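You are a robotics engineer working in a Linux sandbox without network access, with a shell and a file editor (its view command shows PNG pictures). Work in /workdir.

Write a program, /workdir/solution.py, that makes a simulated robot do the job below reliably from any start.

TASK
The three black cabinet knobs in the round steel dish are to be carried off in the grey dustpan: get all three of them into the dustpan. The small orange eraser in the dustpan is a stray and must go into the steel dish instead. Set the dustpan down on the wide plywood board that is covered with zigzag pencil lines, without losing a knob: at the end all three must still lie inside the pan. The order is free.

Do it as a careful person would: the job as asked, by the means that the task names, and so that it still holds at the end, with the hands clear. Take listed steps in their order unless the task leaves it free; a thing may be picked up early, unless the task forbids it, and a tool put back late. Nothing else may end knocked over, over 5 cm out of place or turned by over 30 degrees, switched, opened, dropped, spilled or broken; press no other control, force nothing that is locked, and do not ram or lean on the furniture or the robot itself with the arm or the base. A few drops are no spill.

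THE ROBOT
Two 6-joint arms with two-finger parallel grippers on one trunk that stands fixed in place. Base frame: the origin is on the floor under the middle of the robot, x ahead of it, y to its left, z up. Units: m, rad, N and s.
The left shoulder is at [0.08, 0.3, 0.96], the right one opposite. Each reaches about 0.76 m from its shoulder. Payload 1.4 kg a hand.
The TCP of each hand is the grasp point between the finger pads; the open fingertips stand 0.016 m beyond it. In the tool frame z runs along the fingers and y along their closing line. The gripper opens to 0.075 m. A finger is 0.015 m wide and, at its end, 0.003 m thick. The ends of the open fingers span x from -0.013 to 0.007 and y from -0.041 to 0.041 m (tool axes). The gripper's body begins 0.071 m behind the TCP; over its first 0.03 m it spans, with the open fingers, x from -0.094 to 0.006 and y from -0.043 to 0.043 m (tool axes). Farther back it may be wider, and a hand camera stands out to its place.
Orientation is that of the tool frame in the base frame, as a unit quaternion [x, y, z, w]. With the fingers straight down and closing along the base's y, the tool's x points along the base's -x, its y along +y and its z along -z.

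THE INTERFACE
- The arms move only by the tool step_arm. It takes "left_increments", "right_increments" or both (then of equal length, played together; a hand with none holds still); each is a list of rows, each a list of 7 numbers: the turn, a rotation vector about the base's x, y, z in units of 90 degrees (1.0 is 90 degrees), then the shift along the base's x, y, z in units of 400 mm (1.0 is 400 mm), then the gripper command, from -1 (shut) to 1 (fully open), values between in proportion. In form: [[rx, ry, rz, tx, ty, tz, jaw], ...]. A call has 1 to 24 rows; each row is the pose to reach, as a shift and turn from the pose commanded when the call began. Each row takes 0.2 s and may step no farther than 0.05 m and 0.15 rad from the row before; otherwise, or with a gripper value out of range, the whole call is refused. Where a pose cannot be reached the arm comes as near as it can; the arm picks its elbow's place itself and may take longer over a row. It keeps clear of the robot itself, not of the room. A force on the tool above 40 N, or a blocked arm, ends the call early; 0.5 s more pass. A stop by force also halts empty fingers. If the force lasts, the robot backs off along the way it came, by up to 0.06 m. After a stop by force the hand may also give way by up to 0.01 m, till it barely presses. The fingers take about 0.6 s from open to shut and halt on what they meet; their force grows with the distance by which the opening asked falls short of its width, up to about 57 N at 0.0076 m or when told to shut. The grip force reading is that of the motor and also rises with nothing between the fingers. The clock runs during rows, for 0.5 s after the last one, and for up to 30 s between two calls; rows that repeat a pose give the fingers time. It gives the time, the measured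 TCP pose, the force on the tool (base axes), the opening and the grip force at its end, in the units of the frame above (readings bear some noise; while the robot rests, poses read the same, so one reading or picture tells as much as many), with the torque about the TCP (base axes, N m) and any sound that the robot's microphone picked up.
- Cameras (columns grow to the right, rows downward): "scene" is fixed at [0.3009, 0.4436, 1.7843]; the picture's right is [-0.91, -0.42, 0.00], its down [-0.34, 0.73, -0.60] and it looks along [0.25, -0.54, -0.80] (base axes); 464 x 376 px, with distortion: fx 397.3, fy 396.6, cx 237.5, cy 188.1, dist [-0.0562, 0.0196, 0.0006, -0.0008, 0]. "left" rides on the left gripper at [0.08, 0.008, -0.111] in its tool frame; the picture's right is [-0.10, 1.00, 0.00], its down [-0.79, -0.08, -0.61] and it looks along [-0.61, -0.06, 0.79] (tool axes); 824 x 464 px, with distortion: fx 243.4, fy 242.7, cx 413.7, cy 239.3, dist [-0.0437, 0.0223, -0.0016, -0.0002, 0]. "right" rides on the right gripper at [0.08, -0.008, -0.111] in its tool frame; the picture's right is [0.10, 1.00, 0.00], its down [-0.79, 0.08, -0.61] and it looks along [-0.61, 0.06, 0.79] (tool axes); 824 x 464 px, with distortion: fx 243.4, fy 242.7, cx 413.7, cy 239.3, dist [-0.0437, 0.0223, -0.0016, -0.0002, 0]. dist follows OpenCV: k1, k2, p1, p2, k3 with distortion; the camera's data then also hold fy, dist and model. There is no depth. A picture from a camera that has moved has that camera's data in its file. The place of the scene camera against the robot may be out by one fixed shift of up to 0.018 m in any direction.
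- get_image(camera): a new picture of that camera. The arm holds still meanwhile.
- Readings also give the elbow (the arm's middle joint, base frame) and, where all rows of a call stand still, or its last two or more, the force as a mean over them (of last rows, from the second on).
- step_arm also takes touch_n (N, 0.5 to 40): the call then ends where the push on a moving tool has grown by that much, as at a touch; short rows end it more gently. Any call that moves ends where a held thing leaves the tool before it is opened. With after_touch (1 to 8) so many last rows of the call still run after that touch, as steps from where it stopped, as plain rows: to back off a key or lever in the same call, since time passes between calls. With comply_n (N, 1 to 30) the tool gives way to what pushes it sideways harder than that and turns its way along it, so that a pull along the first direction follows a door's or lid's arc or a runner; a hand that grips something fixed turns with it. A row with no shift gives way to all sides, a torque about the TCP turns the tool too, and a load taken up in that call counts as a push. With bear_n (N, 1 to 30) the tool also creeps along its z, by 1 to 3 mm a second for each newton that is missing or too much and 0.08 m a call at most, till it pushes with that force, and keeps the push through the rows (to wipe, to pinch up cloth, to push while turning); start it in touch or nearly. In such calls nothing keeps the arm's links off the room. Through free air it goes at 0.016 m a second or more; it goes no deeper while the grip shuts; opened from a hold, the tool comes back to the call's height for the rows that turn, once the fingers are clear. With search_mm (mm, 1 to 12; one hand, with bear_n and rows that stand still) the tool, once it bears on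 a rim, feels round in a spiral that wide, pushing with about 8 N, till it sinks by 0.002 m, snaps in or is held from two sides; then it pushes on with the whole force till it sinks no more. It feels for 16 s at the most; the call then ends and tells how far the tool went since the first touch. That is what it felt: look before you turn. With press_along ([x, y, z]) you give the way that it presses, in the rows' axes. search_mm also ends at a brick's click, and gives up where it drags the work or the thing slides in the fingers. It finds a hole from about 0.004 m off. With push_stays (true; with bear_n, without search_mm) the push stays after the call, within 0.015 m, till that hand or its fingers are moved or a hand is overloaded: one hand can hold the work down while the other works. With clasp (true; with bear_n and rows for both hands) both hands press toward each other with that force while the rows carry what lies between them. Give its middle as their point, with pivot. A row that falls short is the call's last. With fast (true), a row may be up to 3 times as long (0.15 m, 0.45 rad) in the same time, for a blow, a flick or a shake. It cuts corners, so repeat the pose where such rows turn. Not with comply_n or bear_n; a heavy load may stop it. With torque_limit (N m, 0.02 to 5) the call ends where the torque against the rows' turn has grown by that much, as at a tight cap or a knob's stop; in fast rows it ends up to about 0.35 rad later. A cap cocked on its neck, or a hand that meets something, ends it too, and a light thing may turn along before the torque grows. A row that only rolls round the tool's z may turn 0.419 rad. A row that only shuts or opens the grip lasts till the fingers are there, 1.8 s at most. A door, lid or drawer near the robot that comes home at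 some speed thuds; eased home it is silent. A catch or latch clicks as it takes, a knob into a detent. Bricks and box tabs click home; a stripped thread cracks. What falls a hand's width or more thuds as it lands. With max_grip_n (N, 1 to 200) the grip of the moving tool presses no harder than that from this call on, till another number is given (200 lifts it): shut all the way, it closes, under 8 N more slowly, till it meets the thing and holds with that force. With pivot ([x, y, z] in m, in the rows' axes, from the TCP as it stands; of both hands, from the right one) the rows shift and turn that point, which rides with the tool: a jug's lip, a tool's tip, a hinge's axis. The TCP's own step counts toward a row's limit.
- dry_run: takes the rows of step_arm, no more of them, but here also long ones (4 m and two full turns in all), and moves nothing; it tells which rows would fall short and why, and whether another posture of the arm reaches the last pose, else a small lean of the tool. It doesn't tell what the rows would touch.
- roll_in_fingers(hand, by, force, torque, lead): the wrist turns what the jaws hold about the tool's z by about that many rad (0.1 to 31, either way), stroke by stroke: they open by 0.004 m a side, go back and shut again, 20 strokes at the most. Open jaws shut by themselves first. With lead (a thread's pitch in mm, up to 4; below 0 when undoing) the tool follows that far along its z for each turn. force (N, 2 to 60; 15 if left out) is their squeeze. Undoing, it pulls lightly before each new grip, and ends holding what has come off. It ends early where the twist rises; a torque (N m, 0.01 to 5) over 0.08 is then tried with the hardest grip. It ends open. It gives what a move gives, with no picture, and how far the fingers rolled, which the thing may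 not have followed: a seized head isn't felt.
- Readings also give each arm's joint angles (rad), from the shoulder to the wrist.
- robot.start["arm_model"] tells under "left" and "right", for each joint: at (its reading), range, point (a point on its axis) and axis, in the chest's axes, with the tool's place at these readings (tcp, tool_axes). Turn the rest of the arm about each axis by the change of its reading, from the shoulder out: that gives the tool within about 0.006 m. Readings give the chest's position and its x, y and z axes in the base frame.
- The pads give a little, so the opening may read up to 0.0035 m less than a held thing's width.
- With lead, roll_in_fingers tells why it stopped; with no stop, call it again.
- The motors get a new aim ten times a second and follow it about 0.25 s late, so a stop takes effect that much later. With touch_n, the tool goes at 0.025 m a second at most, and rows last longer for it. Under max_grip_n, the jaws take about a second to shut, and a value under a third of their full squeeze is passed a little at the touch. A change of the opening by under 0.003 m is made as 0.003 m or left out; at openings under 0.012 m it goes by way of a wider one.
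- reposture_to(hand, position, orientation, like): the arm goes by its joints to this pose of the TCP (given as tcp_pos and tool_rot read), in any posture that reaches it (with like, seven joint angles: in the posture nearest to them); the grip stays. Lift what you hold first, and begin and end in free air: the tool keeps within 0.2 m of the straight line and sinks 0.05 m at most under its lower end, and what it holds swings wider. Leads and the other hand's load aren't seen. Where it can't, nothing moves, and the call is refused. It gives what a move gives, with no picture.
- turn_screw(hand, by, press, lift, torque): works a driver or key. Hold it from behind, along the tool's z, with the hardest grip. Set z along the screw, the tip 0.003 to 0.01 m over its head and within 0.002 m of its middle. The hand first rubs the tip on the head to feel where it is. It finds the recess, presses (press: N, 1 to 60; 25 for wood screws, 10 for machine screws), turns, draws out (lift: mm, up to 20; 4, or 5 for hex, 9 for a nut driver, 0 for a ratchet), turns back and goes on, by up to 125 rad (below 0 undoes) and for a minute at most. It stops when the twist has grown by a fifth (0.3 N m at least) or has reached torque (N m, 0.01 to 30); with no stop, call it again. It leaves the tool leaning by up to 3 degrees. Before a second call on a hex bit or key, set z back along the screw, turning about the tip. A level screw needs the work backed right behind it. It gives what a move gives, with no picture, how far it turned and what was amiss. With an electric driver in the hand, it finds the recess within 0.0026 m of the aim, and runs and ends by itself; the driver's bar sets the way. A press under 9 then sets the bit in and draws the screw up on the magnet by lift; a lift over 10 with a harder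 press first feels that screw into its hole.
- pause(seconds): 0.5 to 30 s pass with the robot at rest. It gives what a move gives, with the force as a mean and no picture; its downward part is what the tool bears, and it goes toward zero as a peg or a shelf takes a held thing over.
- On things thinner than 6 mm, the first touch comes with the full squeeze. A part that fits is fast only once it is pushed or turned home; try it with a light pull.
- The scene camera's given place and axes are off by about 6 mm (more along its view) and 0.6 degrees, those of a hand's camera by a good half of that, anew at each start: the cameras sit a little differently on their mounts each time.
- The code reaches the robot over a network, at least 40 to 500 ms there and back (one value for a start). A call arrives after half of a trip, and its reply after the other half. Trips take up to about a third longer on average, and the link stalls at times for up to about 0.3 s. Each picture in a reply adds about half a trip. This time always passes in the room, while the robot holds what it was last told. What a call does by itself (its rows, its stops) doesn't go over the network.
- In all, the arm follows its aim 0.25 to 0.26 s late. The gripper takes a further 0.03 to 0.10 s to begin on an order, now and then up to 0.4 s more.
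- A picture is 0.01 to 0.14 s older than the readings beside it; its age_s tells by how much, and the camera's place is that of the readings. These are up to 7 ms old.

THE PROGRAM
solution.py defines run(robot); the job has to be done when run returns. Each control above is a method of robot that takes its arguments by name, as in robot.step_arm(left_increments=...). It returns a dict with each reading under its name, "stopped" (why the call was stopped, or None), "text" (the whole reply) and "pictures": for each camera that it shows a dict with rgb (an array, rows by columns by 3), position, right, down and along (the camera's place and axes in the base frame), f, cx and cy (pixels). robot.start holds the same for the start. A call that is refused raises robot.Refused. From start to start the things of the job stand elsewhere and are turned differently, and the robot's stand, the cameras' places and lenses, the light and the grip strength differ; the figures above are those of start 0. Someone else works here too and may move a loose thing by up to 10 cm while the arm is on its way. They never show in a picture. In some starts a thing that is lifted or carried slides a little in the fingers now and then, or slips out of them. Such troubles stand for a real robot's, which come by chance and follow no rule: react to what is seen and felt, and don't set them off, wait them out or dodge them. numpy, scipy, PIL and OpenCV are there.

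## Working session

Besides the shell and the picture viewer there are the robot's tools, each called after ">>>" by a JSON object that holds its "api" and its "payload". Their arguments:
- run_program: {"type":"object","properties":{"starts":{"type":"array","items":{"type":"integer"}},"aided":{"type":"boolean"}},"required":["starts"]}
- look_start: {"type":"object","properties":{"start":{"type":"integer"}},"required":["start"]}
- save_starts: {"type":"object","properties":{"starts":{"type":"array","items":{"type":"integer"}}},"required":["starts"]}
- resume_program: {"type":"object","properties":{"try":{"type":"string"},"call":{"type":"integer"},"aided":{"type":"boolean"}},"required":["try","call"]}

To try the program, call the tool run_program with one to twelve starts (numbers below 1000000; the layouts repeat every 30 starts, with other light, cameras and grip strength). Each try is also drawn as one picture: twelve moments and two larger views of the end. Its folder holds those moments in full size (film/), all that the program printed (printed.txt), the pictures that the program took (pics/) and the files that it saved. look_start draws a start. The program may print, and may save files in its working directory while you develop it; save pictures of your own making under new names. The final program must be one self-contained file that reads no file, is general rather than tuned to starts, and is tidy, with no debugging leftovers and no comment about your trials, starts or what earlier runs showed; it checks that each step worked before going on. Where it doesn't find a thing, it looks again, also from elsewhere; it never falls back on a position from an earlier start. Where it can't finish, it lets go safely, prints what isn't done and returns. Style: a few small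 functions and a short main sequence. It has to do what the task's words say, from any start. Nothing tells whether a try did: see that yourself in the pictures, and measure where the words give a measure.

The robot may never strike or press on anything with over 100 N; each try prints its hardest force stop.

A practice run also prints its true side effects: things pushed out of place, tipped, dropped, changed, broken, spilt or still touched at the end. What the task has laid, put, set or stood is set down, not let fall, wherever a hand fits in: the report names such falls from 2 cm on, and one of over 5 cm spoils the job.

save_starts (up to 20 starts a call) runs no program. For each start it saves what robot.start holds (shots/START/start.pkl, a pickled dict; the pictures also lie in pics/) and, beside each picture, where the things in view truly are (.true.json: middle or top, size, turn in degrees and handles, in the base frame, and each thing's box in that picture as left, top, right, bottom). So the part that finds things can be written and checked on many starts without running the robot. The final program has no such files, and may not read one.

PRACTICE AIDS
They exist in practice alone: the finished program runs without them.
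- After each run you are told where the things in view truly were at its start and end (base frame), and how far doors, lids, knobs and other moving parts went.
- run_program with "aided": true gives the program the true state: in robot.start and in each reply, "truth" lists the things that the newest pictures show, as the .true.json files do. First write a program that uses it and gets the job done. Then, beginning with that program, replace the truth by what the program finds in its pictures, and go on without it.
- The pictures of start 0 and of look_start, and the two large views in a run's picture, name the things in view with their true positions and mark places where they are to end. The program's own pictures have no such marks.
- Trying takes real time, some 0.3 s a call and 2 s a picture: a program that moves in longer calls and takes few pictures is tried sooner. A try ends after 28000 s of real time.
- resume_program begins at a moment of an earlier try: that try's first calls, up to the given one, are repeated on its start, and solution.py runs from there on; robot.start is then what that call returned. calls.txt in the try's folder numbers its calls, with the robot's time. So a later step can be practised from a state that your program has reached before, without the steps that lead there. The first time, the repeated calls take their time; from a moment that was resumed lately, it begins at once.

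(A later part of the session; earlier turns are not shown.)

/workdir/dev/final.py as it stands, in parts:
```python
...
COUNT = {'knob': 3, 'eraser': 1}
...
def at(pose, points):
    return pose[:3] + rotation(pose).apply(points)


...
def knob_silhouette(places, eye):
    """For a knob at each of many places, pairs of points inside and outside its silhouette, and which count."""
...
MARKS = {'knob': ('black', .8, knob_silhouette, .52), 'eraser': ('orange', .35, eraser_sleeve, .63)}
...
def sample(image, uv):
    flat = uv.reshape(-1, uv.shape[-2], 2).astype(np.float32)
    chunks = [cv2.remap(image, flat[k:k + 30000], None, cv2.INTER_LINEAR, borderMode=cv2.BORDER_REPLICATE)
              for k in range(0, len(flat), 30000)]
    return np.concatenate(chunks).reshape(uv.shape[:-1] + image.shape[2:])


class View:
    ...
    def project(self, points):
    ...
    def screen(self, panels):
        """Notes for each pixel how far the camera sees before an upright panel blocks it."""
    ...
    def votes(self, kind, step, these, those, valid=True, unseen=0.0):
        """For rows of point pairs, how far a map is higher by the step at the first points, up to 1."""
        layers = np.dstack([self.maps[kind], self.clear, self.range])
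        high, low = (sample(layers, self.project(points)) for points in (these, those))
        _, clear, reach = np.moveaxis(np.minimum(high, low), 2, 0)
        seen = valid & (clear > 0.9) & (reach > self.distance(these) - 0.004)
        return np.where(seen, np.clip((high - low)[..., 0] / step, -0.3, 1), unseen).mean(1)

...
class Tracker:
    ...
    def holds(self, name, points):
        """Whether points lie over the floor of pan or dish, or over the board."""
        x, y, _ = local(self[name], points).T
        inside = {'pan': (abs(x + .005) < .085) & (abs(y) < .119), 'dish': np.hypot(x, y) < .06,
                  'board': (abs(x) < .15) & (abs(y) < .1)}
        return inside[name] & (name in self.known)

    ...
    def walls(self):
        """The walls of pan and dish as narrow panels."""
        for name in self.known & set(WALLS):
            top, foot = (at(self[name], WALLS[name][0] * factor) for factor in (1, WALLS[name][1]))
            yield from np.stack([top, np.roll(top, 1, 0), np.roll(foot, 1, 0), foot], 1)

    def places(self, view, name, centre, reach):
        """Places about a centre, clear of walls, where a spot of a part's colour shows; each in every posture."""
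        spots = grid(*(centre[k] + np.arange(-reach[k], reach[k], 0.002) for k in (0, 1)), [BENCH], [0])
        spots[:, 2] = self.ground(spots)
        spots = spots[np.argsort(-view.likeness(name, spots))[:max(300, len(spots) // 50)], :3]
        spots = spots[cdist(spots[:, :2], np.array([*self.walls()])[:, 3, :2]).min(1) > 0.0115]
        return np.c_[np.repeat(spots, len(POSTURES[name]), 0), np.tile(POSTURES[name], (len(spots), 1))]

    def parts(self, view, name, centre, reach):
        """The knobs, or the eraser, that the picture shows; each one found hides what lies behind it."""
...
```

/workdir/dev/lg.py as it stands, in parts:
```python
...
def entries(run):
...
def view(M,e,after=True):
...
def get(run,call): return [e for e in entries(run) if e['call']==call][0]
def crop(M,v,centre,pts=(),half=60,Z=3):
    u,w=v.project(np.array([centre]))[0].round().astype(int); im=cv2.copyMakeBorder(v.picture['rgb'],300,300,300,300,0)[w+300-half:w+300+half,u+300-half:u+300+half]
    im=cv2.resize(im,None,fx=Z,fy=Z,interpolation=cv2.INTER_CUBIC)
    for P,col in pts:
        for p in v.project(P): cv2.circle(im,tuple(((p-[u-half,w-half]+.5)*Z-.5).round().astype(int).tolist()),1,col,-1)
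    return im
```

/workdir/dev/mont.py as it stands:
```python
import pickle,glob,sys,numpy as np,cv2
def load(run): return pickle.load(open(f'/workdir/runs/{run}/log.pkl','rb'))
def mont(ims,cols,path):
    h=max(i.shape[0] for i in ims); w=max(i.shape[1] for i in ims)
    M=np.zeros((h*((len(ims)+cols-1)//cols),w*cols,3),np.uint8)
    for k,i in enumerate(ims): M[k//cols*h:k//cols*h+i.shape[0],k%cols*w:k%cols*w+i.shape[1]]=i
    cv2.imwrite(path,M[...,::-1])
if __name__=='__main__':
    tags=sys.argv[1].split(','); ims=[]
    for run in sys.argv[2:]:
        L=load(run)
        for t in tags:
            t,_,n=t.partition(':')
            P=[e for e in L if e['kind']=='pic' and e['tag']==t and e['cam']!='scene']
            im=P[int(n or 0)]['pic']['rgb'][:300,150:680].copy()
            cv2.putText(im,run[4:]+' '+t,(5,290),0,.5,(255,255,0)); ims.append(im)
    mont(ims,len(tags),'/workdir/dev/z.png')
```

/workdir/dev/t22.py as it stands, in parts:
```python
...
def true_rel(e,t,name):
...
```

```bash
cd /workdir && sed -n 520,1030p dev/final.py
```

```text
def turned(yaw, tilt):
    """The tool's orientation with the fingers down, leaning forward by tilt in the direction yaw."""
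    return Rot.from_euler('ZY', [yaw, np.pi - tilt])


def yaw_and_tilt(turn):
    x, y, z = turn.apply(UP)
    return np.arctan2(y, x), np.arccos(-z)


class Arm:
    """One arm, steered by where its fingertips truly are."""

    def __init__(self, robot, hand):
        self.robot, self.hand, self.reply = robot, hand, robot.start
        self.shoulder = np.array([0.06, 0.3 if hand == 'left' else -0.3])
        self.tracker, self.lookouts = Tracker(), LOOKOUTS[hand]
        self.opening, self.load = OPEN, None
        tcp, turn = self.reading()
        self.camera = turn.inv().apply(robot.start['pictures'][hand]['position'] - tcp)
        self.finger_shift = np.zeros(3)

    @property
    def width(self):
        return self.reply[self.hand + '_grip_width']

    def reading(self):
        return np.array(self.reply[self.hand + '_tcp_pos']), Rot.from_quat(self.reply[self.hand + '_tool_rot'])

    def pose(self):
        (tcp, read), error = self.reading(), self.tracker.state[0]
        turn = rotation(error) * read
        return tcp + read.apply(self.camera) + error[:3] + turn.apply(TIP + self.finger_shift - self.camera), turn

    def reading_for(self, tip, turn):
        error = self.tracker.state[0]
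        read = rotation(error).inv() * turn
        return tip - turn.apply(TIP + self.finger_shift - self.camera) - error[:3] - read.apply(self.camera), read

    def heading(self, point):
        return np.arctan2(*(point[:2] - self.shoulder)[::-1])

    def stretch(self, tip, turn):
        """The distance from shoulder to wrist at a pose."""
        tcp, read = self.reading_for(tip, turn)
        wrist, axis = tcp - read.apply([.0438, 0, .1664]), read.apply(UP)
        out = wrist[:2] - self.shoulder
        link = np.array([axis[:2] @ out / np.linalg.norm(out), axis[2]])
        return np.linalg.norm([np.linalg.norm(out) - .02, wrist[2] - .96] - .074 * link / np.linalg.norm(link))

    def lean(self, stops, least, most=0.77, reach=REACH):
        """The orientation for the first (tip, yaw), tilted just enough to reach them all."""
        for tilt in np.linspace(least, max(least, most), 16):
            if all(self.stretch(tip, turned(yaw, tilt)) < reach for tip, yaw in stops):
                break
        return turned(stops[0][1], tilt)

    def step(self, offsets, row=0.03, **options):
        """Sends one call that passes through the offsets; False if it was stopped."""
        path = [STILL]
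        for offset in offsets:
            n = np.ceil(max(np.linalg.norm(offset - path[-1], axis=1) / [0.1, row])).clip(1, 24)
            path += list(np.linspace(path[-1], offset, int(n) + 1)[1:])
        rows = [np.r_[spin / (np.pi / 2), shift / 0.4, 2 * self.opening / OPEN - 1].tolist() for spin, shift in path]
        self.reply = self.robot.step_arm(**{self.hand + '_increments': rows[1:]}, **options)
        return not self.reply['stopped']

    def offset(self, tip, turn):
        """The spin and shift from where the tool stands to a pose."""
        (tcp, read), (now, facing) = self.reading_for(np.array(tip), turn), self.reading()
        return np.array([(read * facing.inv()).as_rotvec(), tcp - now])

    def move(self, tip, turn, row=0.03):
        return self.step([self.offset(tip, turn)], row)

    def travel(self, tip, turn, row=0.03):
        """A move that keeps any small surplus of height, since the arm sags after a downward correction."""
        surplus = self.pose()[0][2] - tip[2]
        return self.move(tip + UP * (surplus if 0 < surplus < 0.03 else 0), turn, row)

    def rise(self, height, turn=None, row=0.02):
        tip, now = self.pose()
        tip[2], (yaw, tilt) = height, yaw_and_tilt(now)
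        turn = self.lean([(tip, yaw)], tilt, 0.9, REACH + 0.005) if turn is None else turn
        for _ in range(5):
            if self.pose()[0][2] > height - 0.005 or not self.move(tip, turn, row):
                break

    def lower(self, tip, turn, beyond=0.0, give=0.012):
        """Goes down in ever shorter steps until the tip is there or borne; returns how far above it ended."""
        allowed, lost = 0.045, 0
        for _ in range(25):
            gap = self.pose()[0][2] - tip[2]
            down = np.clip(0.65 * gap, 0.004, 0.03)
            if gap < 0.0015 - beyond or lost > allowed or not self.move(tip + UP * (gap - down), turn, 0.012):
                break
            sunk = gap + tip[2] - self.pose()[0][2]
            allowed, lost = (give, 0) if sunk > 0.3 * down else (allowed, lost + down - sunk)
        return self.pose()[0][2] - tip[2]

    def grip(self, opening, force=200):
        self.opening = opening
        self.step([STILL], max_grip_n=force)
        return self.width

    def holding(self):
        if self.load and self.width < (0.001 if self.load.name == 'pan' else 0.006):
            print('The', self.load.name, 'slipped out of the fingers.')
            self.load = None
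        return self.load is not None

    def release(self):
        self.grip(min(OPEN, max(0.034, self.width + 0.015)))
        self.load = None

    def go_to_lookout(self, number=0):
        x, y, z, yaw = self.lookouts[number]
        self.rise(self.clearance())
        self.opening = OPEN
        self.move((x, y, z), turned(yaw, 0.42))

    def clearance(self):
        """A height at which the hand and its load pass over the rims of pan and dish."""
        return max(BENCH, self.tracker['pan'][2]) + 0.072

    def picture(self):
        return View(self.robot.get_image(camera=self.hand)['pictures'][self.hand])

    def look(self):
        view, (tcp, read) = self.picture(), self.reading()
        for side in (1, -1):
            view.hide(tcp + read.apply(finger(self.width, side)[:, 0] + self.finger_shift))
        if self.load and self.load.name != 'pan':
            view.hide(tcp + read.apply(TIP + self.finger_shift + grid([-.026, .026], [-.018, .018], [-.02, .024])))
        self.tracker.follow(view)
        return view

    def start(self):
        """Lifts the hand over the bench and measures where the camera sees its fingers."""
        tip, turn = self.pose()
        self.move((min(tip[0], 0.38), tip[1], BENCH + 0.085), turn)
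        self.go_to_lookout()
        tcp, read = self.reading()
        prior = np.array([np.zeros(6), [*tcp, 0, 0, 0]])
        cov = np.diag(np.square([1e-5] * 6 + [.004] * 3 + [1e-5] * 3))
        outline = fingers(self.width) @ read.as_matrix().T
        state, _, quality = fit(self.picture(), {1: outline}, prior, cov, [.008, .005, .003, .002, .001], prior)
        if quality[1] > 0.6:
            self.finger_shift = read.inv().apply(state[1, :3] - tcp)


# ---------------------------------------------------------------- the job

def nearby(part, others):
    """How many of the other sightings are of the same kind and at about the same place."""
    return sum(other.name == part.name and np.hypot(*(part.place - other.place)[:2]) < 0.02 for other in others)


def without(parts, part):
    return [other for other in parts if other is not part]


def merged(parts, counts):
    """The best sightings, one for each thing and no more of a kind than there are."""
    kept = []
    for part in sorted(parts, key=lambda part: -part.score):
        if sum(other.name == part.name for other in kept) < counts[part.name] and not nearby(part, kept):
            kept.append(part)
    return kept


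def survey(arm, things, counts):
    """Looks from one lookout after another until the things and the counted parts are found."""
    tracker, parts, found = arm.tracker, [], set()
    tracker.unsettle(0.01)
    for number in range(len(arm.lookouts)):
        arm.go_to_lookout(number)
        view = arm.look()
        for name in things:
            if name not in tracker.seen and name not in found:
                tracker.search(view, name)
        found |= tracker.seen
        if tracker.seen and found >= set(things):
            parts += [part for name in counts if counts[name]
                      for part in tracker.parts(view, name, (0.65, view.eye[1]), (0.18, 0.32))]
            parts = merged(parts, counts)
            if len(parts) == sum(counts.values()):
                break
    if not found >= set(things):
        raise Unfinished('cannot find the ' + ' and the '.join(set(things) - found))
    return parts


def approach(arm, target, update):
    """Comes near a (tip, turn) in stages and updates it from a picture at each; None if that fails."""
    high = arm.pose()[0][2] > target[0][2] + HOVER + 0.02
    for _ in range(5):
        tip, turn = target
        go, up, back = (arm.travel, 0.062, 0.025) if high else (arm.move, HOVER, 0.006)
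        stop = tip - towards(yaw_and_tilt(turn)[0], back) + up * UP
        target = update(arm.look()) if go(stop, turn) else None
        if target is None or not high and np.hypot(*(target[0] - tip + stop - arm.pose()[0])[:2]) < 0.007:
            break
        high = False
    return target


def reached(arm, target, slack):
    """Lowers the open fingers to a target; False if something kept them off it."""
    return target is not None and arm.lower(*target) < slack and np.hypot(*(arm.pose()[0] - target[0])[:2]) < 0.007


def bodies(parts):
    return [spread(BODIES['tipped knob' if part.place[4] else part.name], part.place[None])[0] for part in parts]


def grasp(arm, part, grip):
    """The (tip, turn) that takes a part with a grip; a tipped knob is taken by its head."""
    yaw, tilt = part.place[3:]
    tip, heading = part.place[:3] + grip.offset - towards(yaw, 0.005 * np.sin(tilt)), arm.heading(part.place)
    steepest = 0.77 if part.place[2] > BENCH + 0.001 else 0.88
    return tip, arm.lean([(tip + 0.02 * UP, heading + grip.slant)], 0.5, steepest)


def knob_grips(part, heading):
    """(offset, opening, width, awkwardness) of the grips by the head and, on an upright knob, by the stem."""
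    yaw, tipped = part.place[3], np.sin(part.place[4])
    askew = tipped * np.sin(2 * (heading - yaw))
    yield 0.005 * (1 + tipped) * UP, 0.044 + 0.004 * tipped, 0.0315, 3 * askew ** 2
    if not tipped:
        yield 0.016 * UP, 0.03, 0.0315, 4


def eraser_grips(part, heading, wall_side):
    """The same by the eraser's ends or sides; a grip of no width only rakes its near end away from a wall."""
    yaw, height = part.place[3], 0.007 * UP
    across, askew = np.sin(heading - yaw), np.sin(2 * (heading - yaw))
    if abs(across) > 0.98:
        for ahead in (0.01, -0.01):
            yield towards(yaw, ahead) + height, OPEN, 0.063, 2 + 3 * askew ** 2 + (ahead < 0)
    if abs(across) < 0.65:
        for ahead in (0, -0.012, 0.012):
            yield towards(yaw, ahead) + height, 0.037 + 0.03 * abs(across), 0.0228, 3 * askew ** 2 + abs(ahead) / 0.015
    if 0.45 < wall_side * across < 0.75:
        rake = towards(yaw, -0.025) + towards(yaw + np.pi / 2, 0.005 * wall_side) - towards(heading, 0.008)
        yield rake - towards(heading + np.pi / 2, wall_side * OPEN / 2) + height, OPEN, 0, 4


def grips_for(arm, part):
    """All grips on a part, slanted and set aside from the plain ones, each with how awkward it is."""
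    wall_side = np.sign(local(arm.tracker['pan'], part.place)[1])
    for slant, aside in grid(np.linspace(-1.2, 1.2, 17), [0, -.0035, .0035]):
        heading = arm.heading(part.place) + slant
        plain = knob_grips(part, heading) if part.name == 'knob' else eraser_grips(part, heading, wall_side)
        for offset, opening, width, awkward in plain:
            grip = Grip(slant, offset + towards(heading + np.pi / 2, aside), opening, width)
            yield grip, awkward + (slant / 0.8) ** 2 + abs(aside) / 0.005


def choose_grip(arm, part, others, spice):
    """The grip that leaves the fingers most room and stays in reach, and its cost; spice varies the choice."""
    tracker = arm.tracker
    tops = np.concatenate([at(tracker[name], BODIES[('in ' if tracker.rests_in(part, name) else 'by ') + name])
                           for name in tracker.known & set(WALLS)] + bodies(others))

    def cost(grip):
        tip, turn = grasp(arm, part, grip)
        between = grid([0], np.linspace(-.5, .5, 15) * grip.opening, [.016])
        hand = tip + turn.apply(np.r_[fingers(grip.opening)[:, 0], between, CAMERA_CASE] - TIP)
        room = np.hypot(cdist(hand[:, :2], tops[:, :2]), np.maximum(0, hand[:, 2:] - tops[:, 2])).min(1)
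        crowding = np.exp(-(room / 0.005) ** 2 - (hand[:, 2] - tip[2]) / 0.04).sum()
        return crowding + (max(0, arm.stretch(tip, turn) - REACH) / 0.004) ** 2

    rated = [(grip, awkward + cost(grip)) for grip, awkward in grips_for(arm, part)]
    return min(rated, key=lambda pair: pair[1] + spice * RANDOM.random())


def pick(arm, part, grip):
    """Takes a knob or the eraser and lifts it; False unless it, and nothing else, came up."""
    def update(view):
        new = None if arm.tracker.lost & set(WALLS) else arm.tracker.refind(view, part)
        return new and grasp(arm, new, grip)

    arm.opening = grip.opening
    target = approach(arm, grasp(arm, part, grip), update)
    if reached(arm, target, 0.007):
        if 0.008 < arm.grip(0, 30) < grip.width:
            tip, turn = arm.pose()
            arm.load = Load(part.name, (tip - target[0] + grip.offset)[2], yaw_and_tilt(turn)[1], (tip, turn))
        else:
            arm.release()
    arm.rise(arm.clearance())
    if arm.holding():
        arm.look()
    return arm.holding() and not arm.tracker.lost & set(WALLS)


def frame_of(tracker, home):
    return tracker[home] if home else RELAY


def free_spot(arm, home, parts):
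    """A point on the floor of a home, in its own frame, that is clear of the parts and easy to reach."""
    spots = {'pan': grid(np.arange(-.04, .041, .01), np.arange(-.07, .071, .01), [FLOOR['pan']]),
             'dish': grid([-.008], [0, -.025, .025], [FLOOR['dish']]), None: grid([0, .04], [0], [0])}[home]
    cloud, aside = np.concatenate(bodies(parts)), -0.05 if home == 'pan' else 0

    def merit(spot):
        point = at(frame_of(arm.tracker, home), spot)
        room = min(cdist([point[:2]], cloud[:, :2]).min(), 0.037)
        strain = max(0, arm.stretch(point + 0.03 * UP, turned(arm.heading(point), 0.66)) - REACH)
        return room - strain + 0.05 * spot[0] - 0.03 * abs(spot[1] - aside)

    return max(spots, key=merit)


def cross_gap(arm, home):
    """Carries the load over the rims where they stand closest and comes down at once, so that it cannot fall far."""
    pan, dish = arm.tracker['pan'][:3], arm.tracker['dish'][:3]
    way, load = unit((pan - dish) * [1, 1, 0]), arm.load
    start, end = (dish + 0.02 * way, pan - 0.07 * way)[::1 if home == 'pan' else -1]

    def above(point, height):
        tip = np.r_[point[:2], height]
        return tip, arm.lean([(tip, arm.heading(tip))], load.tilt)

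    arm.travel(*above(start, arm.clearance()), 0.045)
    if arm.holding():
        past = above(end + 0.02 * unit(start - end), max(arm.clearance(), arm.pose()[0][2]))
        down = above(end, BENCH + FLOOR[home] + load.height + HOVER)
        arm.step([arm.offset(*past), arm.offset(*down)], 0.045)


def put(arm, parts):
    """Sets the load down in its home, or between the arms if that is too far; False if it was not set down."""
    tracker, load = arm.tracker, arm.load
    home = HOME[load.name] if HOME[load.name] in tracker.known else None
    spot = free_spot(arm, home, parts)

    def aim():
        tip = at(frame_of(tracker, home), spot) + load.height * UP
        return tip, arm.lean([(tip + 0.02 * UP, arm.heading(tip))], load.tilt)

    def update(view):
        return aim() if arm.holding() and home not in tracker.lost else None

    if tracker.known >= set(WALLS) and not tracker.holds(home, load.origin[0]):
        cross_gap(arm, home)
    target = arm.holding() and approach(arm, aim(), update)
    borne = target and arm.lower(*target, beyond=0.005) < 0.012
    if borne:
        arm.release()
    return borne


def put_back(arm):
    """Returns whatever the hand still holds to where it was taken."""
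    if arm.holding():
        tip, turn = arm.load.origin
        arm.rise(arm.clearance())
        arm.travel(np.r_[tip[:2], arm.clearance()], turn, 0.02)
        arm.lower(tip, turn, beyond=0.005)
        arm.release()


def next_pick(arm, parts, fallen, tried):
    """The next (part, grip) worth trying. A wedged part stays if it is at home or if the pan's going may free it."""
    tracker = arm.tracker
    for part in sorted(parts, key=lambda part: (nearby(part, tried) // 2, part.name != 'knob', part.place[0])):
        done = tracker.at_home(part) and not nearby(part, fallen) and not tracker.at_lip(part)
        at_relay = HOME[part.name] not in tracker.known and part.place[1] * np.sign(arm.shoulder[1]) < 0.07
        if done or at_relay or nearby(part, tried) > 3:
            continue
        grip, cost = choose_grip(arm, part, without(parts, part), 2 * nearby(part, tried))
        can_stay = tracker.at_home(part) or tracker.known >= set(WALLS) and not tracker.rests_in(part, *WALLS)
        if arm.stretch(*grasp(arm, part, grip)) < REACH + 0.012 and (cost < WEDGED or not can_stay):
            return part, grip
    return None, None


def sort_parts(arm, things, counts):
    """Brings the parts within reach towards their homes; returns how many of each kind were last seen at home.

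    A part that has slipped into its home, or lies at the pan's lip, is taken up again and set down on a new spot.
    """
    tried, others, fallen, set_down = [], [], [], True
    for _ in range(20):
        parts = survey(arm, things, counts)
        fallen = [part for part in parts if nearby(part, fallen) or not (set_down or nearby(part, others))]
        part, grip = next_pick(arm, parts, fallen, tried)
        if part is None:
            break
        others, fallen = without(parts, part), without(fallen, part)
        set_down = pick(arm, part, grip) and put(arm, parts)
        tried.append(part)
        put_back(arm)
    return Counter(part.name for part in parts if arm.tracker.at_home(part))


def pan_goal(tracker):
    """The pan's pose on the board, turned a little so that the gripped wall comes nearer to the arm."""
    return np.array([*tracker['board'][:3] + [-0.02, 0, FLOOR['board']], 0, 0, -0.3])


def take_pan(arm, spot):
    """Pinches the pan's right wall at a spot; False if the fingers did not close on it."""
    tracker = arm.tracker

    def aim():
        stops = [(at(pose, spot) * [1, 1, 0] + (BENCH + 0.08) * UP, pose[5])
                 for pose in (tracker['pan'], pan_goal(tracker))]
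        return at(tracker['pan'], spot), arm.lean(stops, 0.52, 0.9, REACH + 0.008)

    arm.opening = 0.034
    target = approach(arm, aim(), lambda view: aim() if 'pan' in tracker.seen else None)
    if reached(arm, target, 0.008):
        if 0.001 < arm.grip(0) < 0.008:
            arm.load = Load('pan', spot[2], yaw_and_tilt(target[1])[1], arm.pose())
        else:
            arm.release()
    return arm.holding()


def carry_pan(arm):
    """Carries the held pan low and level to the board and sets it down; False unless the board bore it."""
    tracker, (tip, turn) = arm.tracker, arm.pose()
    start = tracker['pan'] * [1, 1, 1, 0, 0, 1]
    held_at, level = local(tracker['pan'], tip), Rot.from_rotvec([0.035, -0.017, 0])
    held_turn = rotation(tracker['pan']).inv() * turn
    tracker.pan_lifted = tracker.pan_held = True
    for share in np.linspace(0, 1, 7):
        way = pan_goal(tracker) - start
        pose = start + way * [share ** 3 if way[0] > 0 else share, share, 0, 0, 0, share]
        pose[2] = BENCH + 0.04
        if share == 0:
            arm.rise(at(pose, held_at)[2], rotation(pose) * level * held_turn, 0.008)
        elif not arm.move(at(pose, held_at), rotation(pose) * level * held_turn, 0.012):
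            break
        tracker['pan'][:] = pose
        if not arm.holding():
            break
        view = arm.look()
        if 'board' in tracker.lost and share < 0.7:
            tracker.search(view, 'board')
    pose[2], gap = pan_goal(tracker)[2], 1
    if arm.holding():
        gap = arm.lower(at(pose, held_at), rotation(pose) * held_turn, beyond=0.03, give=0.022)
    arm.release()
    tracker.pan_held = False
    tracker.state, tracker.cov = tracker.loosened('pan', pose, 0.008)
    arm.lookouts = sorted(arm.lookouts, key=lambda lookout: np.hypot(*(lookout[:2] - pose[:2])))
    return abs(gap) < 0.009


def pan_on_board(tracker):
    """Whether the pan lies level with its middle well within the board."""
    middle = at(tracker['pan'], circle(0.05, 0, 12) + [0.02, 0, 0])
    return tracker.holds('board', middle).all() and np.hypot(*tracker['pan'][3:5]) < 0.06


def deliver_pan(arm):
    """Carries the pan until it has been set down on the board and is seen to lie there."""
    set_down, misses = False, 0
    for _ in range(8):
        survey(arm, ['pan'] if set_down else ['pan', 'board'], {})
        if set_down and pan_on_board(arm.tracker):
            return
        taken = take_pan(arm, WALL_GRIPS[misses // 2 % 3])
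        misses = 0 if taken else misses + 1
        set_down = taken and carry_pan(arm)
    raise Unfinished('the dustpan is not set down on the board')


def step_aside(arm):
    """Lifts the hand clear of the bench and of the other arm."""
    if arm.pose()[0][2] < BENCH + 0.15:
        arm.go_to_lookout()
    arm.move((0.42, 1.2 * arm.shoulder[1], 1.09), turned(0, 0.42))


def gather_strays(left, right, erasers):
    """Counts the knobs in the delivered pan; the arms pass any part that went astray by way of the bench."""
    left.tracker.known.remove('pan')
    for _ in range(3):
        knobs = sort_parts(right, ['pan'], {'knob': 3, 'eraser': 1 - erasers})['knob']
        if knobs < 3 or not erasers:
            step_aside(right)
            erasers = sort_parts(left, ['dish'], {'knob': 3 - knobs, 'eraser': 1})['eraser']
            step_aside(left)
        if knobs == 3 and erasers:
            return
    raise Unfinished(f'only {knobs} of 3 knobs are seen in the dustpan and {erasers} of 1 eraser in the dish')


def run(robot):
    left, right = Arm(robot, 'left'), Arm(robot, 'right')
    try:
        left.start()
        right.start()
        at_home = sort_parts(left, ['pan', 'dish'], COUNT)
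        step_aside(left)
        deliver_pan(right)
        gather_strays(left, right, at_home['eraser'])
    except (Unfinished, robot.Refused) as reason:
        print('Not done:', reason)
        for arm in (left, right):
            put_back(arm)
            step_aside(arm)
```

```bash
cd /workdir && cp dev/final_v9.py solution.py && cat dev/lip.py dev/wrap.py dev/t22.py; ls runs | tail -5; ls runs/027_start250 runs/027_start250/pics
```

```text
# experiment: resume after the pan is delivered
def _run(robot):
    robot.start.setdefault('pictures', {})
    for h in ('left', 'right'): robot.start['pictures'][h] = robot.get_image(camera=h)['pictures'][h]
    right = Arm(robot, 'right'); right.start(); t = right.tracker
    t.state, t.cov = t.loosened('board', np.array([.572, -.438, .9, 0, 0, 1.48]), .008); t.pan_lifted = True
    t.state, t.cov = t.loosened('pan', np.array([.556, -.439, .918, 0, 0, -.3]), .008); t.known = {'pan', 'board'}
    right.lookouts = sorted(right.lookouts, key=lambda l: np.hypot(*(l[:2] - t['pan'][:2])))
    print(sort_parts(right, ['pan'], {'knob': 3, 'eraser': 0}))


# ======================= dev wrapper (not part of the final program) =======================
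import pickle as _pk, sys as _sys, time as _time, traceback as _tb
_T = []; _LOG = []; _TRUE = {}; _CALL = [0]; _Q = []
_NAMES = {'dustpan': 'pan', 'steel parts dish': 'dish', 'penciled shelf panel': 'board', 'cabinet knob': 'knob', 'eraser': 'eraser'}
def _w(*a): _T.append(' '.join(str(x) for x in a))
def _r(v, k=1000): return np.round(np.array(v, float) * k).astype(int).tolist()
def _stack():
    f = _sys._getframe(2); out = []
    while f:
        if not f.f_code.co_name.startswith(('_', '<')) and f.f_globals is globals() and f.f_code.co_name not in ('run', 'sort_parts', 'deliver_pan', 'move'): out.append(f.f_code.co_name)
        f = f.f_back
    return '/'.join(out[::-1])
def _truth(o):
    cur = {}
    for t in o.get('truth') or []:
        if t['name'] in _NAMES and 'centre' in t: cur.setdefault(_NAMES[t['name']], []).append(t)
    out = []
    for n, ts in cur.items():
        for t in ts:
            key = (n, tuple(t['centre']), t['tilt'])
            if key not in _SHOWN: _SHOWN.add(key); out.append('%s %s y%d t%d' % (n, _r(t['centre']), t['yaw'], t['tilt']))
    if out: _w('      TRUE', '; '.join(out))
    _TRUE.update(cur); return cur
_SHOWN = set()
_step, _look, _search, _picture, _best, _refind, _lower, _run = Arm.step, Arm.look, Tracker.search, Arm.picture, Tracker.best_fit, Tracker.refind, Arm.lower, run
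def _nstep(s, offsets, row=0.03, **kw):
    shift = offsets[-1][1]; ok = _step(s, offsets, row, **kw); _CALL[0] += 1; o = s.reply; h = s.hand; p, r = s.pose()
    extra = [l[:150] for l in o['text'].split('\n') if not l.startswith(('left_', 'right_', 'time_s', 'chest', 'truth')) and 'joints allow' not in l]
    _w(_CALL[0], '%.0fs' % o['time_s'], h[0], _stack(), 'd', _r(shift), 'at', _r(p), _r(yaw_and_tilt(r), 57.3), 'F', _r(o[h + '_force'], 1), 'Tx', o[h + '_wrist_torque'][0], 'w', s.width, 'q4 %.2f' % o[h + '_joint angles'][3], o['stopped'] or '', extra or '')
    return ok
def _npicture(s):
    o = s.robot.get_image(camera=s.hand); _CALL[0] += 1; p = o['pictures'][s.hand]; s._o = o
    _LOG.append(dict(call=_CALL[0], hand=s.hand, tag=_stack(), truth=o.get('truth'), reply={k: v for k, v in s.reply.items() if k != 'pictures'},
                     pic={k: v for k, v in p.items() if k != 'rgb'}, before=_pk.dumps(s.tracker.__dict__), shift=s.finger_shift.copy(), load=s.load and s.load.name))
    return View(p)
def _state(t): return ' '.join('%s%s %s y%d t%d' % (n, '' if n in t.seen else '!' if n in t.lost else '?', _r(t[n][:3]), t[n][5] * 57.3, np.hypot(*t[n][3:5]) * 57.3) for n in sorted(t.known))
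def _nlook(s):
    _Q.clear(); t0 = _time.time(); v = _look(s); t = s.tracker; _LOG[-1]['after'] = t.state.copy()
    _w(_CALL[0], '   LOOK', _Q, 'err', _r(t.state[0, :3]), _r(t.state[0, 3:], 573), _state(t), '%.1fs' % (_time.time() - t0)); _truth(s._o)
    return v
def _nbest(s, view, outlines):
    b = _best(s, view, outlines); _Q.append({' PDB'[k]: (round(float(q), 2), len(outlines[k])) for k, q in b[2].items()}); return b
def _nsearch(s, view, name):
    _search(s, view, name); _LOG[-1]['after'] = s.state.copy(); _w('      SEARCH', name, name in s.seen, _state(s))
_parts = Tracker.parts
def _nparts(s, view, name, centre, reach):
    f = _parts(s, view, name, centre, reach); _w('      FIND', name, _r(centre[:2]) if reach[0] < .1 else '', '->', ' '.join('%s y%d t%d %.2f;' % (_r(p.place[:3]), p.place[3] * 57.3, p.place[4] * 57.3, p.score) for p in f) or 'None'); return f
def _nlower(s, *a, **k):
    g = _lower(s, *a, **k); _w('      LOWERED', _r(s.pose()[0] - a[0]))
    if 'truth' in s.robot.start: _npicture(s); _truth(s._o)
    return g
Arm.step, Arm.look, Tracker.search, Arm.picture, Tracker.best_fit, Tracker.parts, Arm.lower = _nstep, _nlook, _nsearch, _npicture, _nbest, _nparts, _nlower
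_choose = choose_grip
def choose_grip(arm, part, others, spice):
    g = _choose(arm, part, others, spice); _w('      GRIP', part.name, _r(part.place[:3]), 'slant %.2f' % g[0].slant, _r(g[0].offset), 'open', _r(g[0].opening), 'cost %.1f' % g[1]); return g
def run(robot):
    t0 = _time.time(); _truth(robot.start)
    try: _run(robot)
    except Exception: print(_tb.format_exc()[-900:])
    finally:
        open('trace.txt', 'w').write('\n'.join(_T)); _pk.dump(_LOG, open('log2.pkl', 'wb'))
        print('calls', _CALL[0], 'real %.0fs' % (_time.time() - t0), 'lost', sum('!' in l for l in _T if 'LOOK' in l), 'picks', sum('pick/grip' in l for l in _T), 'backs', sum('put_back/release' in l for l in _T), 'searches', sum('SEARCH' in l for l in _T), 'far', sum('out of reach' in l for l in _T))
# knob/eraser detection offline on logged looks. usage: t22.py runs...
from lg import *
import final as M, sys, time
def true_rel(e,t,name):
    "true part positions moved into the tracker's frame (by the nearest container)"
    out=[]
    for k in e['T'].get(name,[]):
        c=np.array(k['centre']); best=None
        for n in ('dish','pan'):
            if n not in t.known or n not in e['T']: continue
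            q=e['T'][n][0]; p=np.array(q['centre'])
            if n=='pan': a=np.radians(q['yaw']-180); p=p-.038*np.array([np.cos(a),np.sin(a),0])
            d=np.hypot(*(c-p)[:2])-(.07 if n=='dish' else .125)
            if best is None or d<best[0]: best=(d,c+np.r_[(t[n][:3]-p)[:2],0])
        if best: out.append((best[1],k['tilt']))
    return out
def cases(runs):
    for run in runs:
        for e in entries(run):
            if 'after' not in e or not e['cur']: continue
            if e['tag'].startswith(('survey','pick/approach')): yield e
if __name__=='__main__':
    S=[];R=[]
    for e in cases(sys.argv[1:]):
        v,t=view(M,e)
        if e['tag'].startswith('survey'): t.known|={'pan','dish'} if e['hand']=='left' else {'pan'}
        if not t['pan'][0]: continue
        v.screen(t.walls()); tr=true_rel(e,t,'knob')
        if e['tag'].startswith('survey'):
            t0=time.time(); P=t.parts(v,'knob',(.65,v.eye[1]),(.18,.32)); dt=time.time()-t0; used=set()
            for c,tilt in tr:
                m=[p for p in P if np.hypot(*(p.place[:2]-c[:2]))<.014]
                if m: used.add(id(m[0])); S.append([*(m[0].place[:2]-c[:2])*1e3,m[0].score]); 
                if m and (m[0].score<.7 or (tilt>20)!=(m[0].place[4]>.3)): print(' low',e['run'],e['call'],c.round(3),tilt,m[0].place.round(3),round(float(m[0].score),2))
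                if not m and not e['load']: print(' MISS',e['run'],e['call'],e['hand'],c.round(3),tilt)
            for p in P:
                if id(p) not in used: print(' FALSE',e['run'],e['call'],p.place.round(3),round(float(p.score),2))
        else:
            tcp=np.array(e['reply'][e['hand']+'_tcp_pos']); c,tilt=min(tr,key=lambda q:np.hypot(*(q[0]-tcp)[:2]))
            if np.hypot(*(c-tcp)[:2])>.045: continue
            p=t.refind(v,M.Part('knob',np.r_[c[:2]+.002,.9,0,0],1))
            if p: R.append([*(p.place[:2]-c[:2])*1e3,p.score])
            if not p or p.score<.65 or (tilt>20)!=(p.place[4]>.3): print(' refind',e['run'],e['call'],c.round(3),tilt,p and (p.place.round(3),round(float(p.score),2)))
    for A in (S,R): A=np.array(A); print(len(A),A.mean(0).round(2),A.std(0).round(2),A.min(0).round(2),A.max(0).round(2))
    print('dt',dt)
026_start253
026_start255
026_start256
026_start257
027_start250
runs/027_start250:
calls.txt
film
film.png
log2.pkl
pics
printed.txt
solution.py
trace.txt

runs/027_start250/pics:
229_left.json
229_left.png
230_right.json
230_right.png
234_right.json
234_right.png
236_right.json
236_right.png
238_right.json
238_right.png
240_right.json
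240_right.png
246_right.json
246_right.png
250_right.json
250_right.png
252_right.json
252_right.png
254_right.json
254_right.png
263_right.json
263_right.png
268_right.json
268_right.png
270_right.json
270_right.png
272_right.json
272_right.png
275_right.json
275_right.png
```

```bash
cd /workdir/dev && export OMP_NUM_THREADS=1 OPENBLAS_NUM_THREADS=1 && grep -n "LOOK\|FIND" ../runs/027_start250/trace.txt | tail -24; cat > t39.py <<'E'
from lg import *
import final as M
run='027_start250'
L=pickle.load(open(f'/workdir/runs/{run}/log2.pkl','rb'))
files=sorted(glob.glob(f'/workdir/runs/{run}/pics/*.png'))[2:]
print(len(L),len(files))
ims=[]
for e,f in zip(L,files): e['file']=f
for e in L[-4:]:
    v,t=view(M,e); v.screen(t.walls())
    print(e['call'],t['pan'].round(3))
    c=M.at(t['pan'],np.array([.044,-.046,.0035]))
    pl=t.places(v,'knob',(.65,v.eye[1]),(.18,.32))
    d=np.hypot(*(pl[:,:2]-c[:2]).T); print(' near spots',(d<.012).sum()//26, d.min())
    pl=t.places(v,'knob',c,(.02,.02)); pairs=M.knob_silhouette(pl,v.eye)
    s=v.votes('black',.8,*pairs,unseen=.45); k=s.argmax(); print(' best',pl[k].round(3),s[k].round(2))
    hi,lo=(M.sample(v.maps['black'],v.project(p[k])) for p in pairs[:2]); print(' ',(hi-lo)[pairs[2][k]].round(2))
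    hi,lo=(M.sample(v.maps['dark'],v.project(p[k])) for p in pairs[:2]); print(' ',(hi-lo)[pairs[2][k]].round(2))
    ims.append(crop(M,v,c,[(pairs[0][k],(0,255,0)),(pairs[1][k][pairs[2][k]],(255,0,0))],half=30,Z=6))
cv2.imwrite('z.png',np.hstack(ims)[...,::-1])
E
python3 t39.py
```

```text
5:5    LOOK [{'B': (0.97, 18), 'P': (0.91, 183)}] err [-2, 1, 4] [-2, -21, 1] board [577, -439, 900] y84 t0 pan [561, -440, 917] y-17 t0 1.3s
6:      FIND knob  -> [560, -427, 920] y0 t0 0.81; [540, -370, 920] y0 t0 0.79; [473, -456, 920] y60 t107 0.57;
9:7    LOOK [{'P': (0.84, 148)}] err [1, 0, 5] [-1, -13, -1] board? [574, -439, 900] y84 t0 pan [558, -441, 917] y-17 t0 2.1s
10:      FIND knob [473, -456] -> [474, -458, 920] y60 t107 0.65;
12:9    LOOK [{'P': (0.85, 153)}] err [1, 0, 5] [-2, -13, 1] board? [574, -439, 900] y84 t0 pan [558, -441, 917] y-17 t0 1.4s
13:      FIND knob [473, -456] -> [475, -458, 920] y60 t107 0.68;
22:18    LOOK [{'P': (0.84, 145)}] err [0, 0, 5] [-1, -11, 1] board? [574, -439, 900] y84 t0 pan [559, -440, 917] y-17 t0 2.0s
25:20    LOOK [{'P': (0.94, 110)}] err [-1, 0, 4] [-3, -12, 4] board? [575, -439, 900] y85 t0 pan [559, -440, 917] y-17 t0 1.3s
28:22    LOOK [{'P': (0.94, 103)}] err [-1, 1, 2] [-7, -14, 3] board? [575, -439, 900] y85 t0 pan [559, -440, 917] y-17 t0 1.2s
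43:35    LOOK [{'B': (0.96, 19), 'P': (0.9, 184)}] err [-1, 0, 4] [-4, -20, 0] board [577, -439, 900] y85 t0 pan [561, -441, 917] y-17 t0 1.4s
45:      FIND knob  -> [561, -427, 921] y0 t0 0.80; [540, -370, 921] y0 t0 0.80;
47:37    LOOK [{'B': (0.97, 20), 'P': (0.92, 189)}] err [-1, 1, 5] [-3, -21, 3] board [578, -439, 900] y85 t0 pan [561, -441, 917] y-17 t0 1.5s
48:      FIND knob  -> [561, -428, 921] y0 t0 0.80; [541, -370, 920] y0 t0 0.79;
50:39    LOOK [{'B': (0.92, 38), 'P': (0.9, 149)}] err [-1, 1, 5] [0, -18, 6] board [577, -439, 900] y86 t0 pan [561, -441, 917] y-17 t0 1.5s
51:      FIND knob  -> [563, -429, 921] y0 t0 0.86; [541, -372, 920] y0 t0 0.79;
53:41    LOOK [{'B': (0.74, 39), 'P': (0.91, 52)}, {'P': (0.91, 52)}] err [0, 1, 3] [6, -18, 6] board? [577, -439, 900] y86 t0 pan [561, -441, 917] y-16 t0 2.5s
54:      FIND knob  -> [542, -369, 920] y0 t0 0.67;
13 13
35 [ 0.561 -0.441  0.917 -0.001 -0.001 -0.305]
 near spots 113 0.000999979127955745
 best [ 0.589 -0.496  0.921  1.571  1.88 ] 0.53
  [ 0.97  0.99  0.85  0.65  0.33  0.11  0.15  0.19  0.43  0.5   0.77  0.35
  0.32  0.39  0.62  1.01  0.71  0.57  0.17  0.28  0.7   0.41  0.47  0.26
 -0.69 -0.08]
  [ 1.1   1.09  0.94  0.86  0.36  0.07  0.1   0.22  0.65  0.98  1.19  0.46
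  0.32  0.38  0.66  1.17  0.77  0.71  0.15  0.25  0.69  0.39  0.48  0.24
 -0.95 -0.03]
37 [ 0.561 -0.441  0.917 -0.003 -0.002 -0.302]
 near spots 114 0.0008131678395513275
 best [ 0.591 -0.498  0.921  1.047  1.88 ] 0.52
  [ 0.53  0.5   0.44  0.48  0.46  0.45  0.56  0.62  0.49  0.23  0.21  0.18
  0.42  0.83  0.98  0.66  0.37  0.4   0.38  0.73  0.57  0.7   0.15  0.02
  0.04 -0.6 ]
  [ 0.59  0.57  0.57  0.66  0.58  0.75  0.87  0.84  0.65  0.34  0.32  0.17
  0.36  0.82  1.15  0.81  0.28  0.45  0.4   0.73  0.64  0.95  0.21  0.06
  0.03 -0.57]
39 [ 0.561 -0.441  0.917 -0.007 -0.002 -0.297]
 near spots 108 0.0009880093722044309
 best [ 0.59  -0.498  0.921  1.571  1.88 ] 0.57
  [ 1.    0.83  0.85  0.82  0.3   0.36  0.38  0.7   0.97  0.73  0.77  0.43
  0.33  0.44  0.62  0.96  0.61  0.13  0.22  0.2   0.39  0.35  0.37  0.13
 -0.04 -0.06]
  [ 1.18  0.99  1.04  1.03  0.54  0.6   0.6   1.    1.29  1.29  1.36  0.84
  0.44  0.43  0.65  1.06  0.64  0.3   0.14  0.15  0.61  0.5   0.44  0.1
  0.14 -0.03]
41 [ 0.561 -0.441  0.917 -0.006 -0.002 -0.292]
 near spots 0 0.111250751984096
 best [ 0.57  -0.518  0.921  0.     0.   ] 0.45
  [0. 0. 0. 0. 0. 0. 0. 0. 0. 0. 0. 0. 0. 0. 0. 0. 0. 0. 0. 0. 0. 0. 0. 0.
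 0. 0.]
  [-0.  0.  0.  0.  0. -0.  0.  0.  0.  0.  0.  0. -0.  0.  0.  0.  0.  0.
  0.  0.  0.  0.  0.  0.  0.  0.]Traceback (most recent call last):
  File "/workdir/dev/t39.py", line 19, in <module>
    ims.append(crop(M,v,c,[(pairs[0][k],(0,255,0)),(pairs[1][k][pairs[2][k]],(255,0,0))],half=30,Z=6))
               ~~~~^^^^^^^^^^^^^^^^^^^^^^^^^^^^^^^^^^^^^^^^^^^^^^^^^^^^^^^^^^^^^^^^^^^^^^^^^^^^^^^^^^
  File "/workdir/dev/lg.py", line 31, in crop
    im=cv2.resize(im,None,fx=Z,fy=Z,interpolation=cv2.INTER_CUBIC)
cv2.error: OpenCV(4.12.0) /io/opencv/modules/imgproc/src/resize.cpp:4208: error: (-215:Assertion failed) !ssize.empty() in function 'resize'
```

View /workdir/dev/z.png

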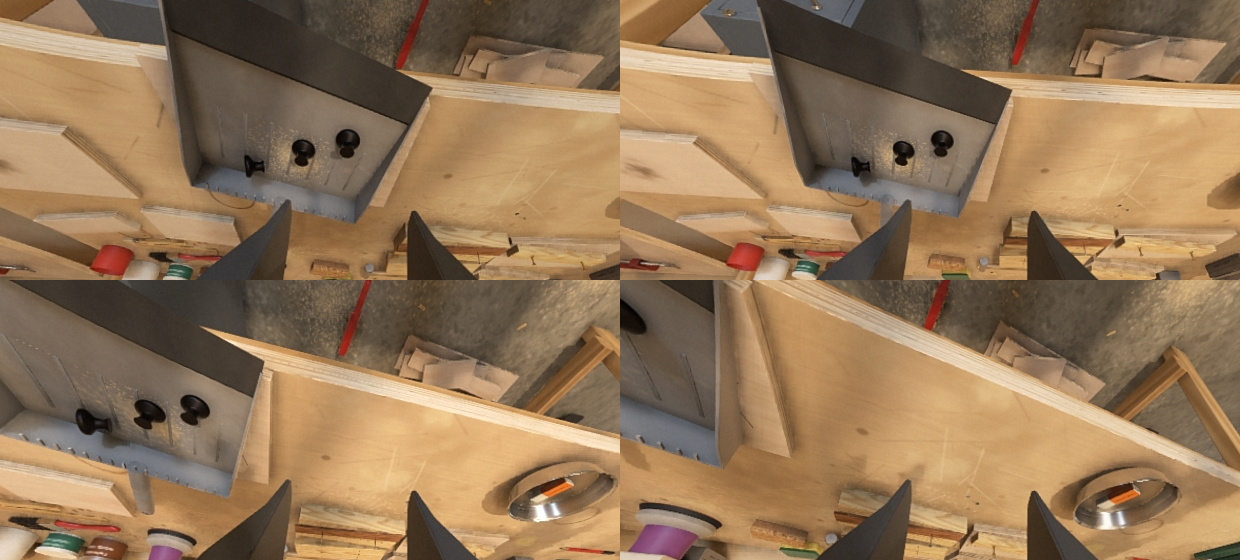

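```bash
cd /workdir/dev && export OMP_NUM_THREADS=1 OPENBLAS_NUM_THREADS=1 && sed -i 's/L\[-4:\]/L[-4:-1]/; s/half=30,Z=6/half=22,Z=9/' t39.py && python3 t39.py >/dev/null; ls -la z.png
```

```text
-rw-r--r-- 1 agent agent 314990 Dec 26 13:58 z.png
```

View /workdir/dev/z.png

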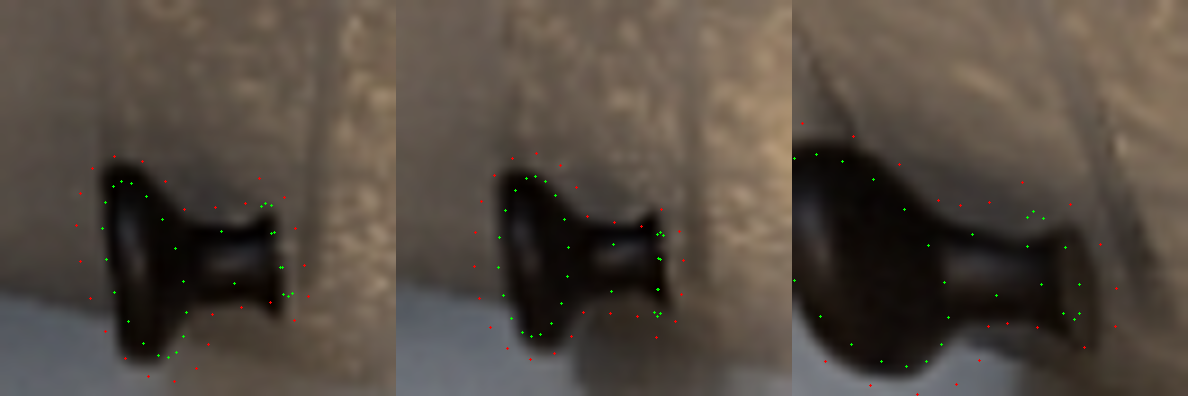

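```bash
cd /workdir/dev && export OMP_NUM_THREADS=1 OPENBLAS_NUM_THREADS=1 && cat > t40.py <<'E'
from lg import *
import os
for d in sorted(glob.glob('/workdir/runs/*')):
    run=d.split('/')[-1]
    if not os.path.exists(d+'/log2.pkl'): continue
    try: L=entries(run)
    except Exception as x: print(run,'bad'); continue
    n=sum(bool(e['cur']) for e in L)
    tip=[e['call'] for e in L if 'after' in e and any(k['tilt']>20 for k in e['cur'].get('knob',[])) and e['tag'].startswith(('survey','pick/approach'))]
    if n: print(run,len(L),n,'tipped looks',len(tip), 'state rows',len(L[-1].get('after',[])))
E
python3 t40.py | awk '{r=substr($1,1,3); n[r]++; t[r]+=$6; if($6>0) l[r]=l[r]" "$1":"$6} END{for(r in n) print r,n[r],t[r],l[r]}' | sort
```

```text
007 3 0 
008 12 52  008_start16:14 008_start17:34 008_start9:4
009 4 51  009_start15:33 009_start5:11 009_start9:7
010 6 154  010_start15:21 010_start17:17 010_start18:90 010_start19:13 010_start20:13
011 12 0 
012 6 0 
013 5 0 
014 4 0 
015 12 0 
016 8 0 
017 6 28  017_start12:12 017_start15:16
018 4 0 
019 6 21  019_start6:21
020 8 101  020_start10:18 020_start11:50 020_start13:15 020_start14:9 020_start16:9
021 6 0 
024 6 0 
027 1 0 
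```

```bash
cd /workdir/dev && export OMP_NUM_THREADS=1 OPENBLAS_NUM_THREADS=1 && cat > t41.py <<'E'
# true vs false knob scores on logged survey looks. usage: t41.py MODULE runs...
from lg import *
import importlib,sys
from t22 import true_rel
M=importlib.import_module(sys.argv[1])
M.MARKS['knob']=M.MARKS['knob'][:3]+(0.2,); M.COUNT['knob']=4
T=[];F=[]
def one(e,tr=None):
    v,t=view(M,e)
    t.known|={'pan','dish'} if e['hand']=='left' else {'pan'}
    if not t['pan'][0]: return
    tr=tr or true_rel(e,t,'knob')
    P=t.parts(v,'knob',(.65,v.eye[1]),(.18,.32)); used=set()
    for c,tilt in tr:
        m=[p for p in P if np.hypot(*(p.place[:2]-c[:2]))<.014]
        if m: used.add(id(m[0]))
        T.append((m[0].score if m else 0,tilt,e['run'],e['call'],'pan' if t.holds('pan',c) else 'dish' if t.holds('dish',c) else 'bench',m[0].place[4] if m else -1))
    for p in P:
        if id(p) not in used: F.append((p.score,p.place.round(3).tolist(),e['run'],e['call'],'pan' if t.holds('pan',p.place) else 'dish' if t.holds('dish',p.place) else 'bench'))
for run in sys.argv[2:]:
    for e in entries(run):
        if 'after' in e and e['cur'] and e['tag'].startswith('survey') and not e['load'] and len(e['T'].get('knob',[]))==3: one(e)
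L=pickle.load(open('/workdir/runs/027_start250/log2.pkl','rb'))
for e,f in zip(L,sorted(glob.glob('/workdir/runs/027_start250/pics/*.png'))[2:]): e['file']=f; e['run']='027'
for e in L[-4:-1]: one(e,[(np.array([.561,-.427,.93]),0),(np.array([.54,-.37,.93]),0),(np.array([.589,-.497,.93]),108)])
up=np.array([x[0] for x in T if x[1]<20]); print('upright',len(up),np.percentile(up,[0,1,2,5,25,50]).round(2))
for w in ('pan','dish','bench'): print('tipped',w,sorted(round(float(x[0]),2) for x in T if x[1]>=20 and x[4]==w))
print('upright called tipped',sum(x[1]<20 and x[5]>.3 for x in T),'tipped called upright',sum(x[1]>=20 and 0<=x[5]<.3 for x in T))
print('027',[round(float(x[0]),2) for x in T if x[2]=='027'])
for x in sorted(F,reverse=True)[:12]: print('false',round(float(x[0]),2),*x[1:])
E
RUNS=$(cd ../runs; ls -d 017_* 019_* 020_* 021_*); time python3 t41.py final $RUNS
```

```text
upright 766 [0.   0.   0.   0.   0.72 0.76]
tipped pan [0.0, 0.0, 0.47, 0.47, 0.49, 0.52, 0.52, 0.53, 0.54, 0.54, 0.54, 0.55, 0.55, 0.55, 0.55, 0.55, 0.55, 0.56, 0.56, 0.56, 0.56, 0.57, 0.57, 0.58, 0.58, 0.58, 0.58, 0.59, 0.62, 0.62, 0.62, 0.64, 0.64, 0.66, 0.67, 0.68, 0.68, 0.69, 0.7, 0.71, 0.71, 0.71, 0.72, 0.72, 0.72, 0.73, 0.74, 0.75, 0.75, 0.76, 0.79, 0.82]
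tipped dish []
tipped bench [0.0, 0.0, 0.0, 0.0, 0.0, 0.0, 0.0, 0.48, 0.57, 0.58, 0.58, 0.59, 0.59, 0.6, 0.6, 0.6]
upright called tipped 10 tipped called upright 6
027 [0.8, 0.8, 0.47, 0.8, 0.79, 0.47, 0.86, 0.79, 0.49]
false 0.53 [0.527, 0.011, 0.903, 4.067, 1.05] 020_start10 132 pan
false 0.52 [0.599, 0.016, 0.903, 0.0, 0.0] 020_start10 132 pan
false 0.48 [0.477, 0.437, 0.9, 0.0, 0.0] 017_start21 8 bench
false 0.48 [0.604, 0.291, 0.914, 0.0, 0.0] 020_start6 171 dish
false 0.48 [0.611, 0.067, 0.903, 0.0, 0.0] 020_start13 83 pan
false 0.47 [0.613, 0.069, 0.903, 0.0, 0.0] 020_start13 65 pan
false 0.47 [0.524, -0.336, 0.9, 0.0, 0.0] 017_start21 184 bench
false 0.47 [0.59, 0.087, 0.903, 0.0, 0.0] 019_start6 169 pan
false 0.47 [0.54, 0.211, 0.914, 0.0, 0.0] 017_start15 37 dish
false 0.47 [0.545, 0.216, 0.914, 0.0, 0.0] 017_start26 34 dish
false 0.46 [0.59, 0.24, 0.914, 0.0, 0.0] 017_start26 73 dish
false 0.46 [0.603, 0.119, 0.903, 0.0, 0.0] 019_start6 120 pan
real	2m56.964s
user	2m41.769s
sys	0m14.116s
```

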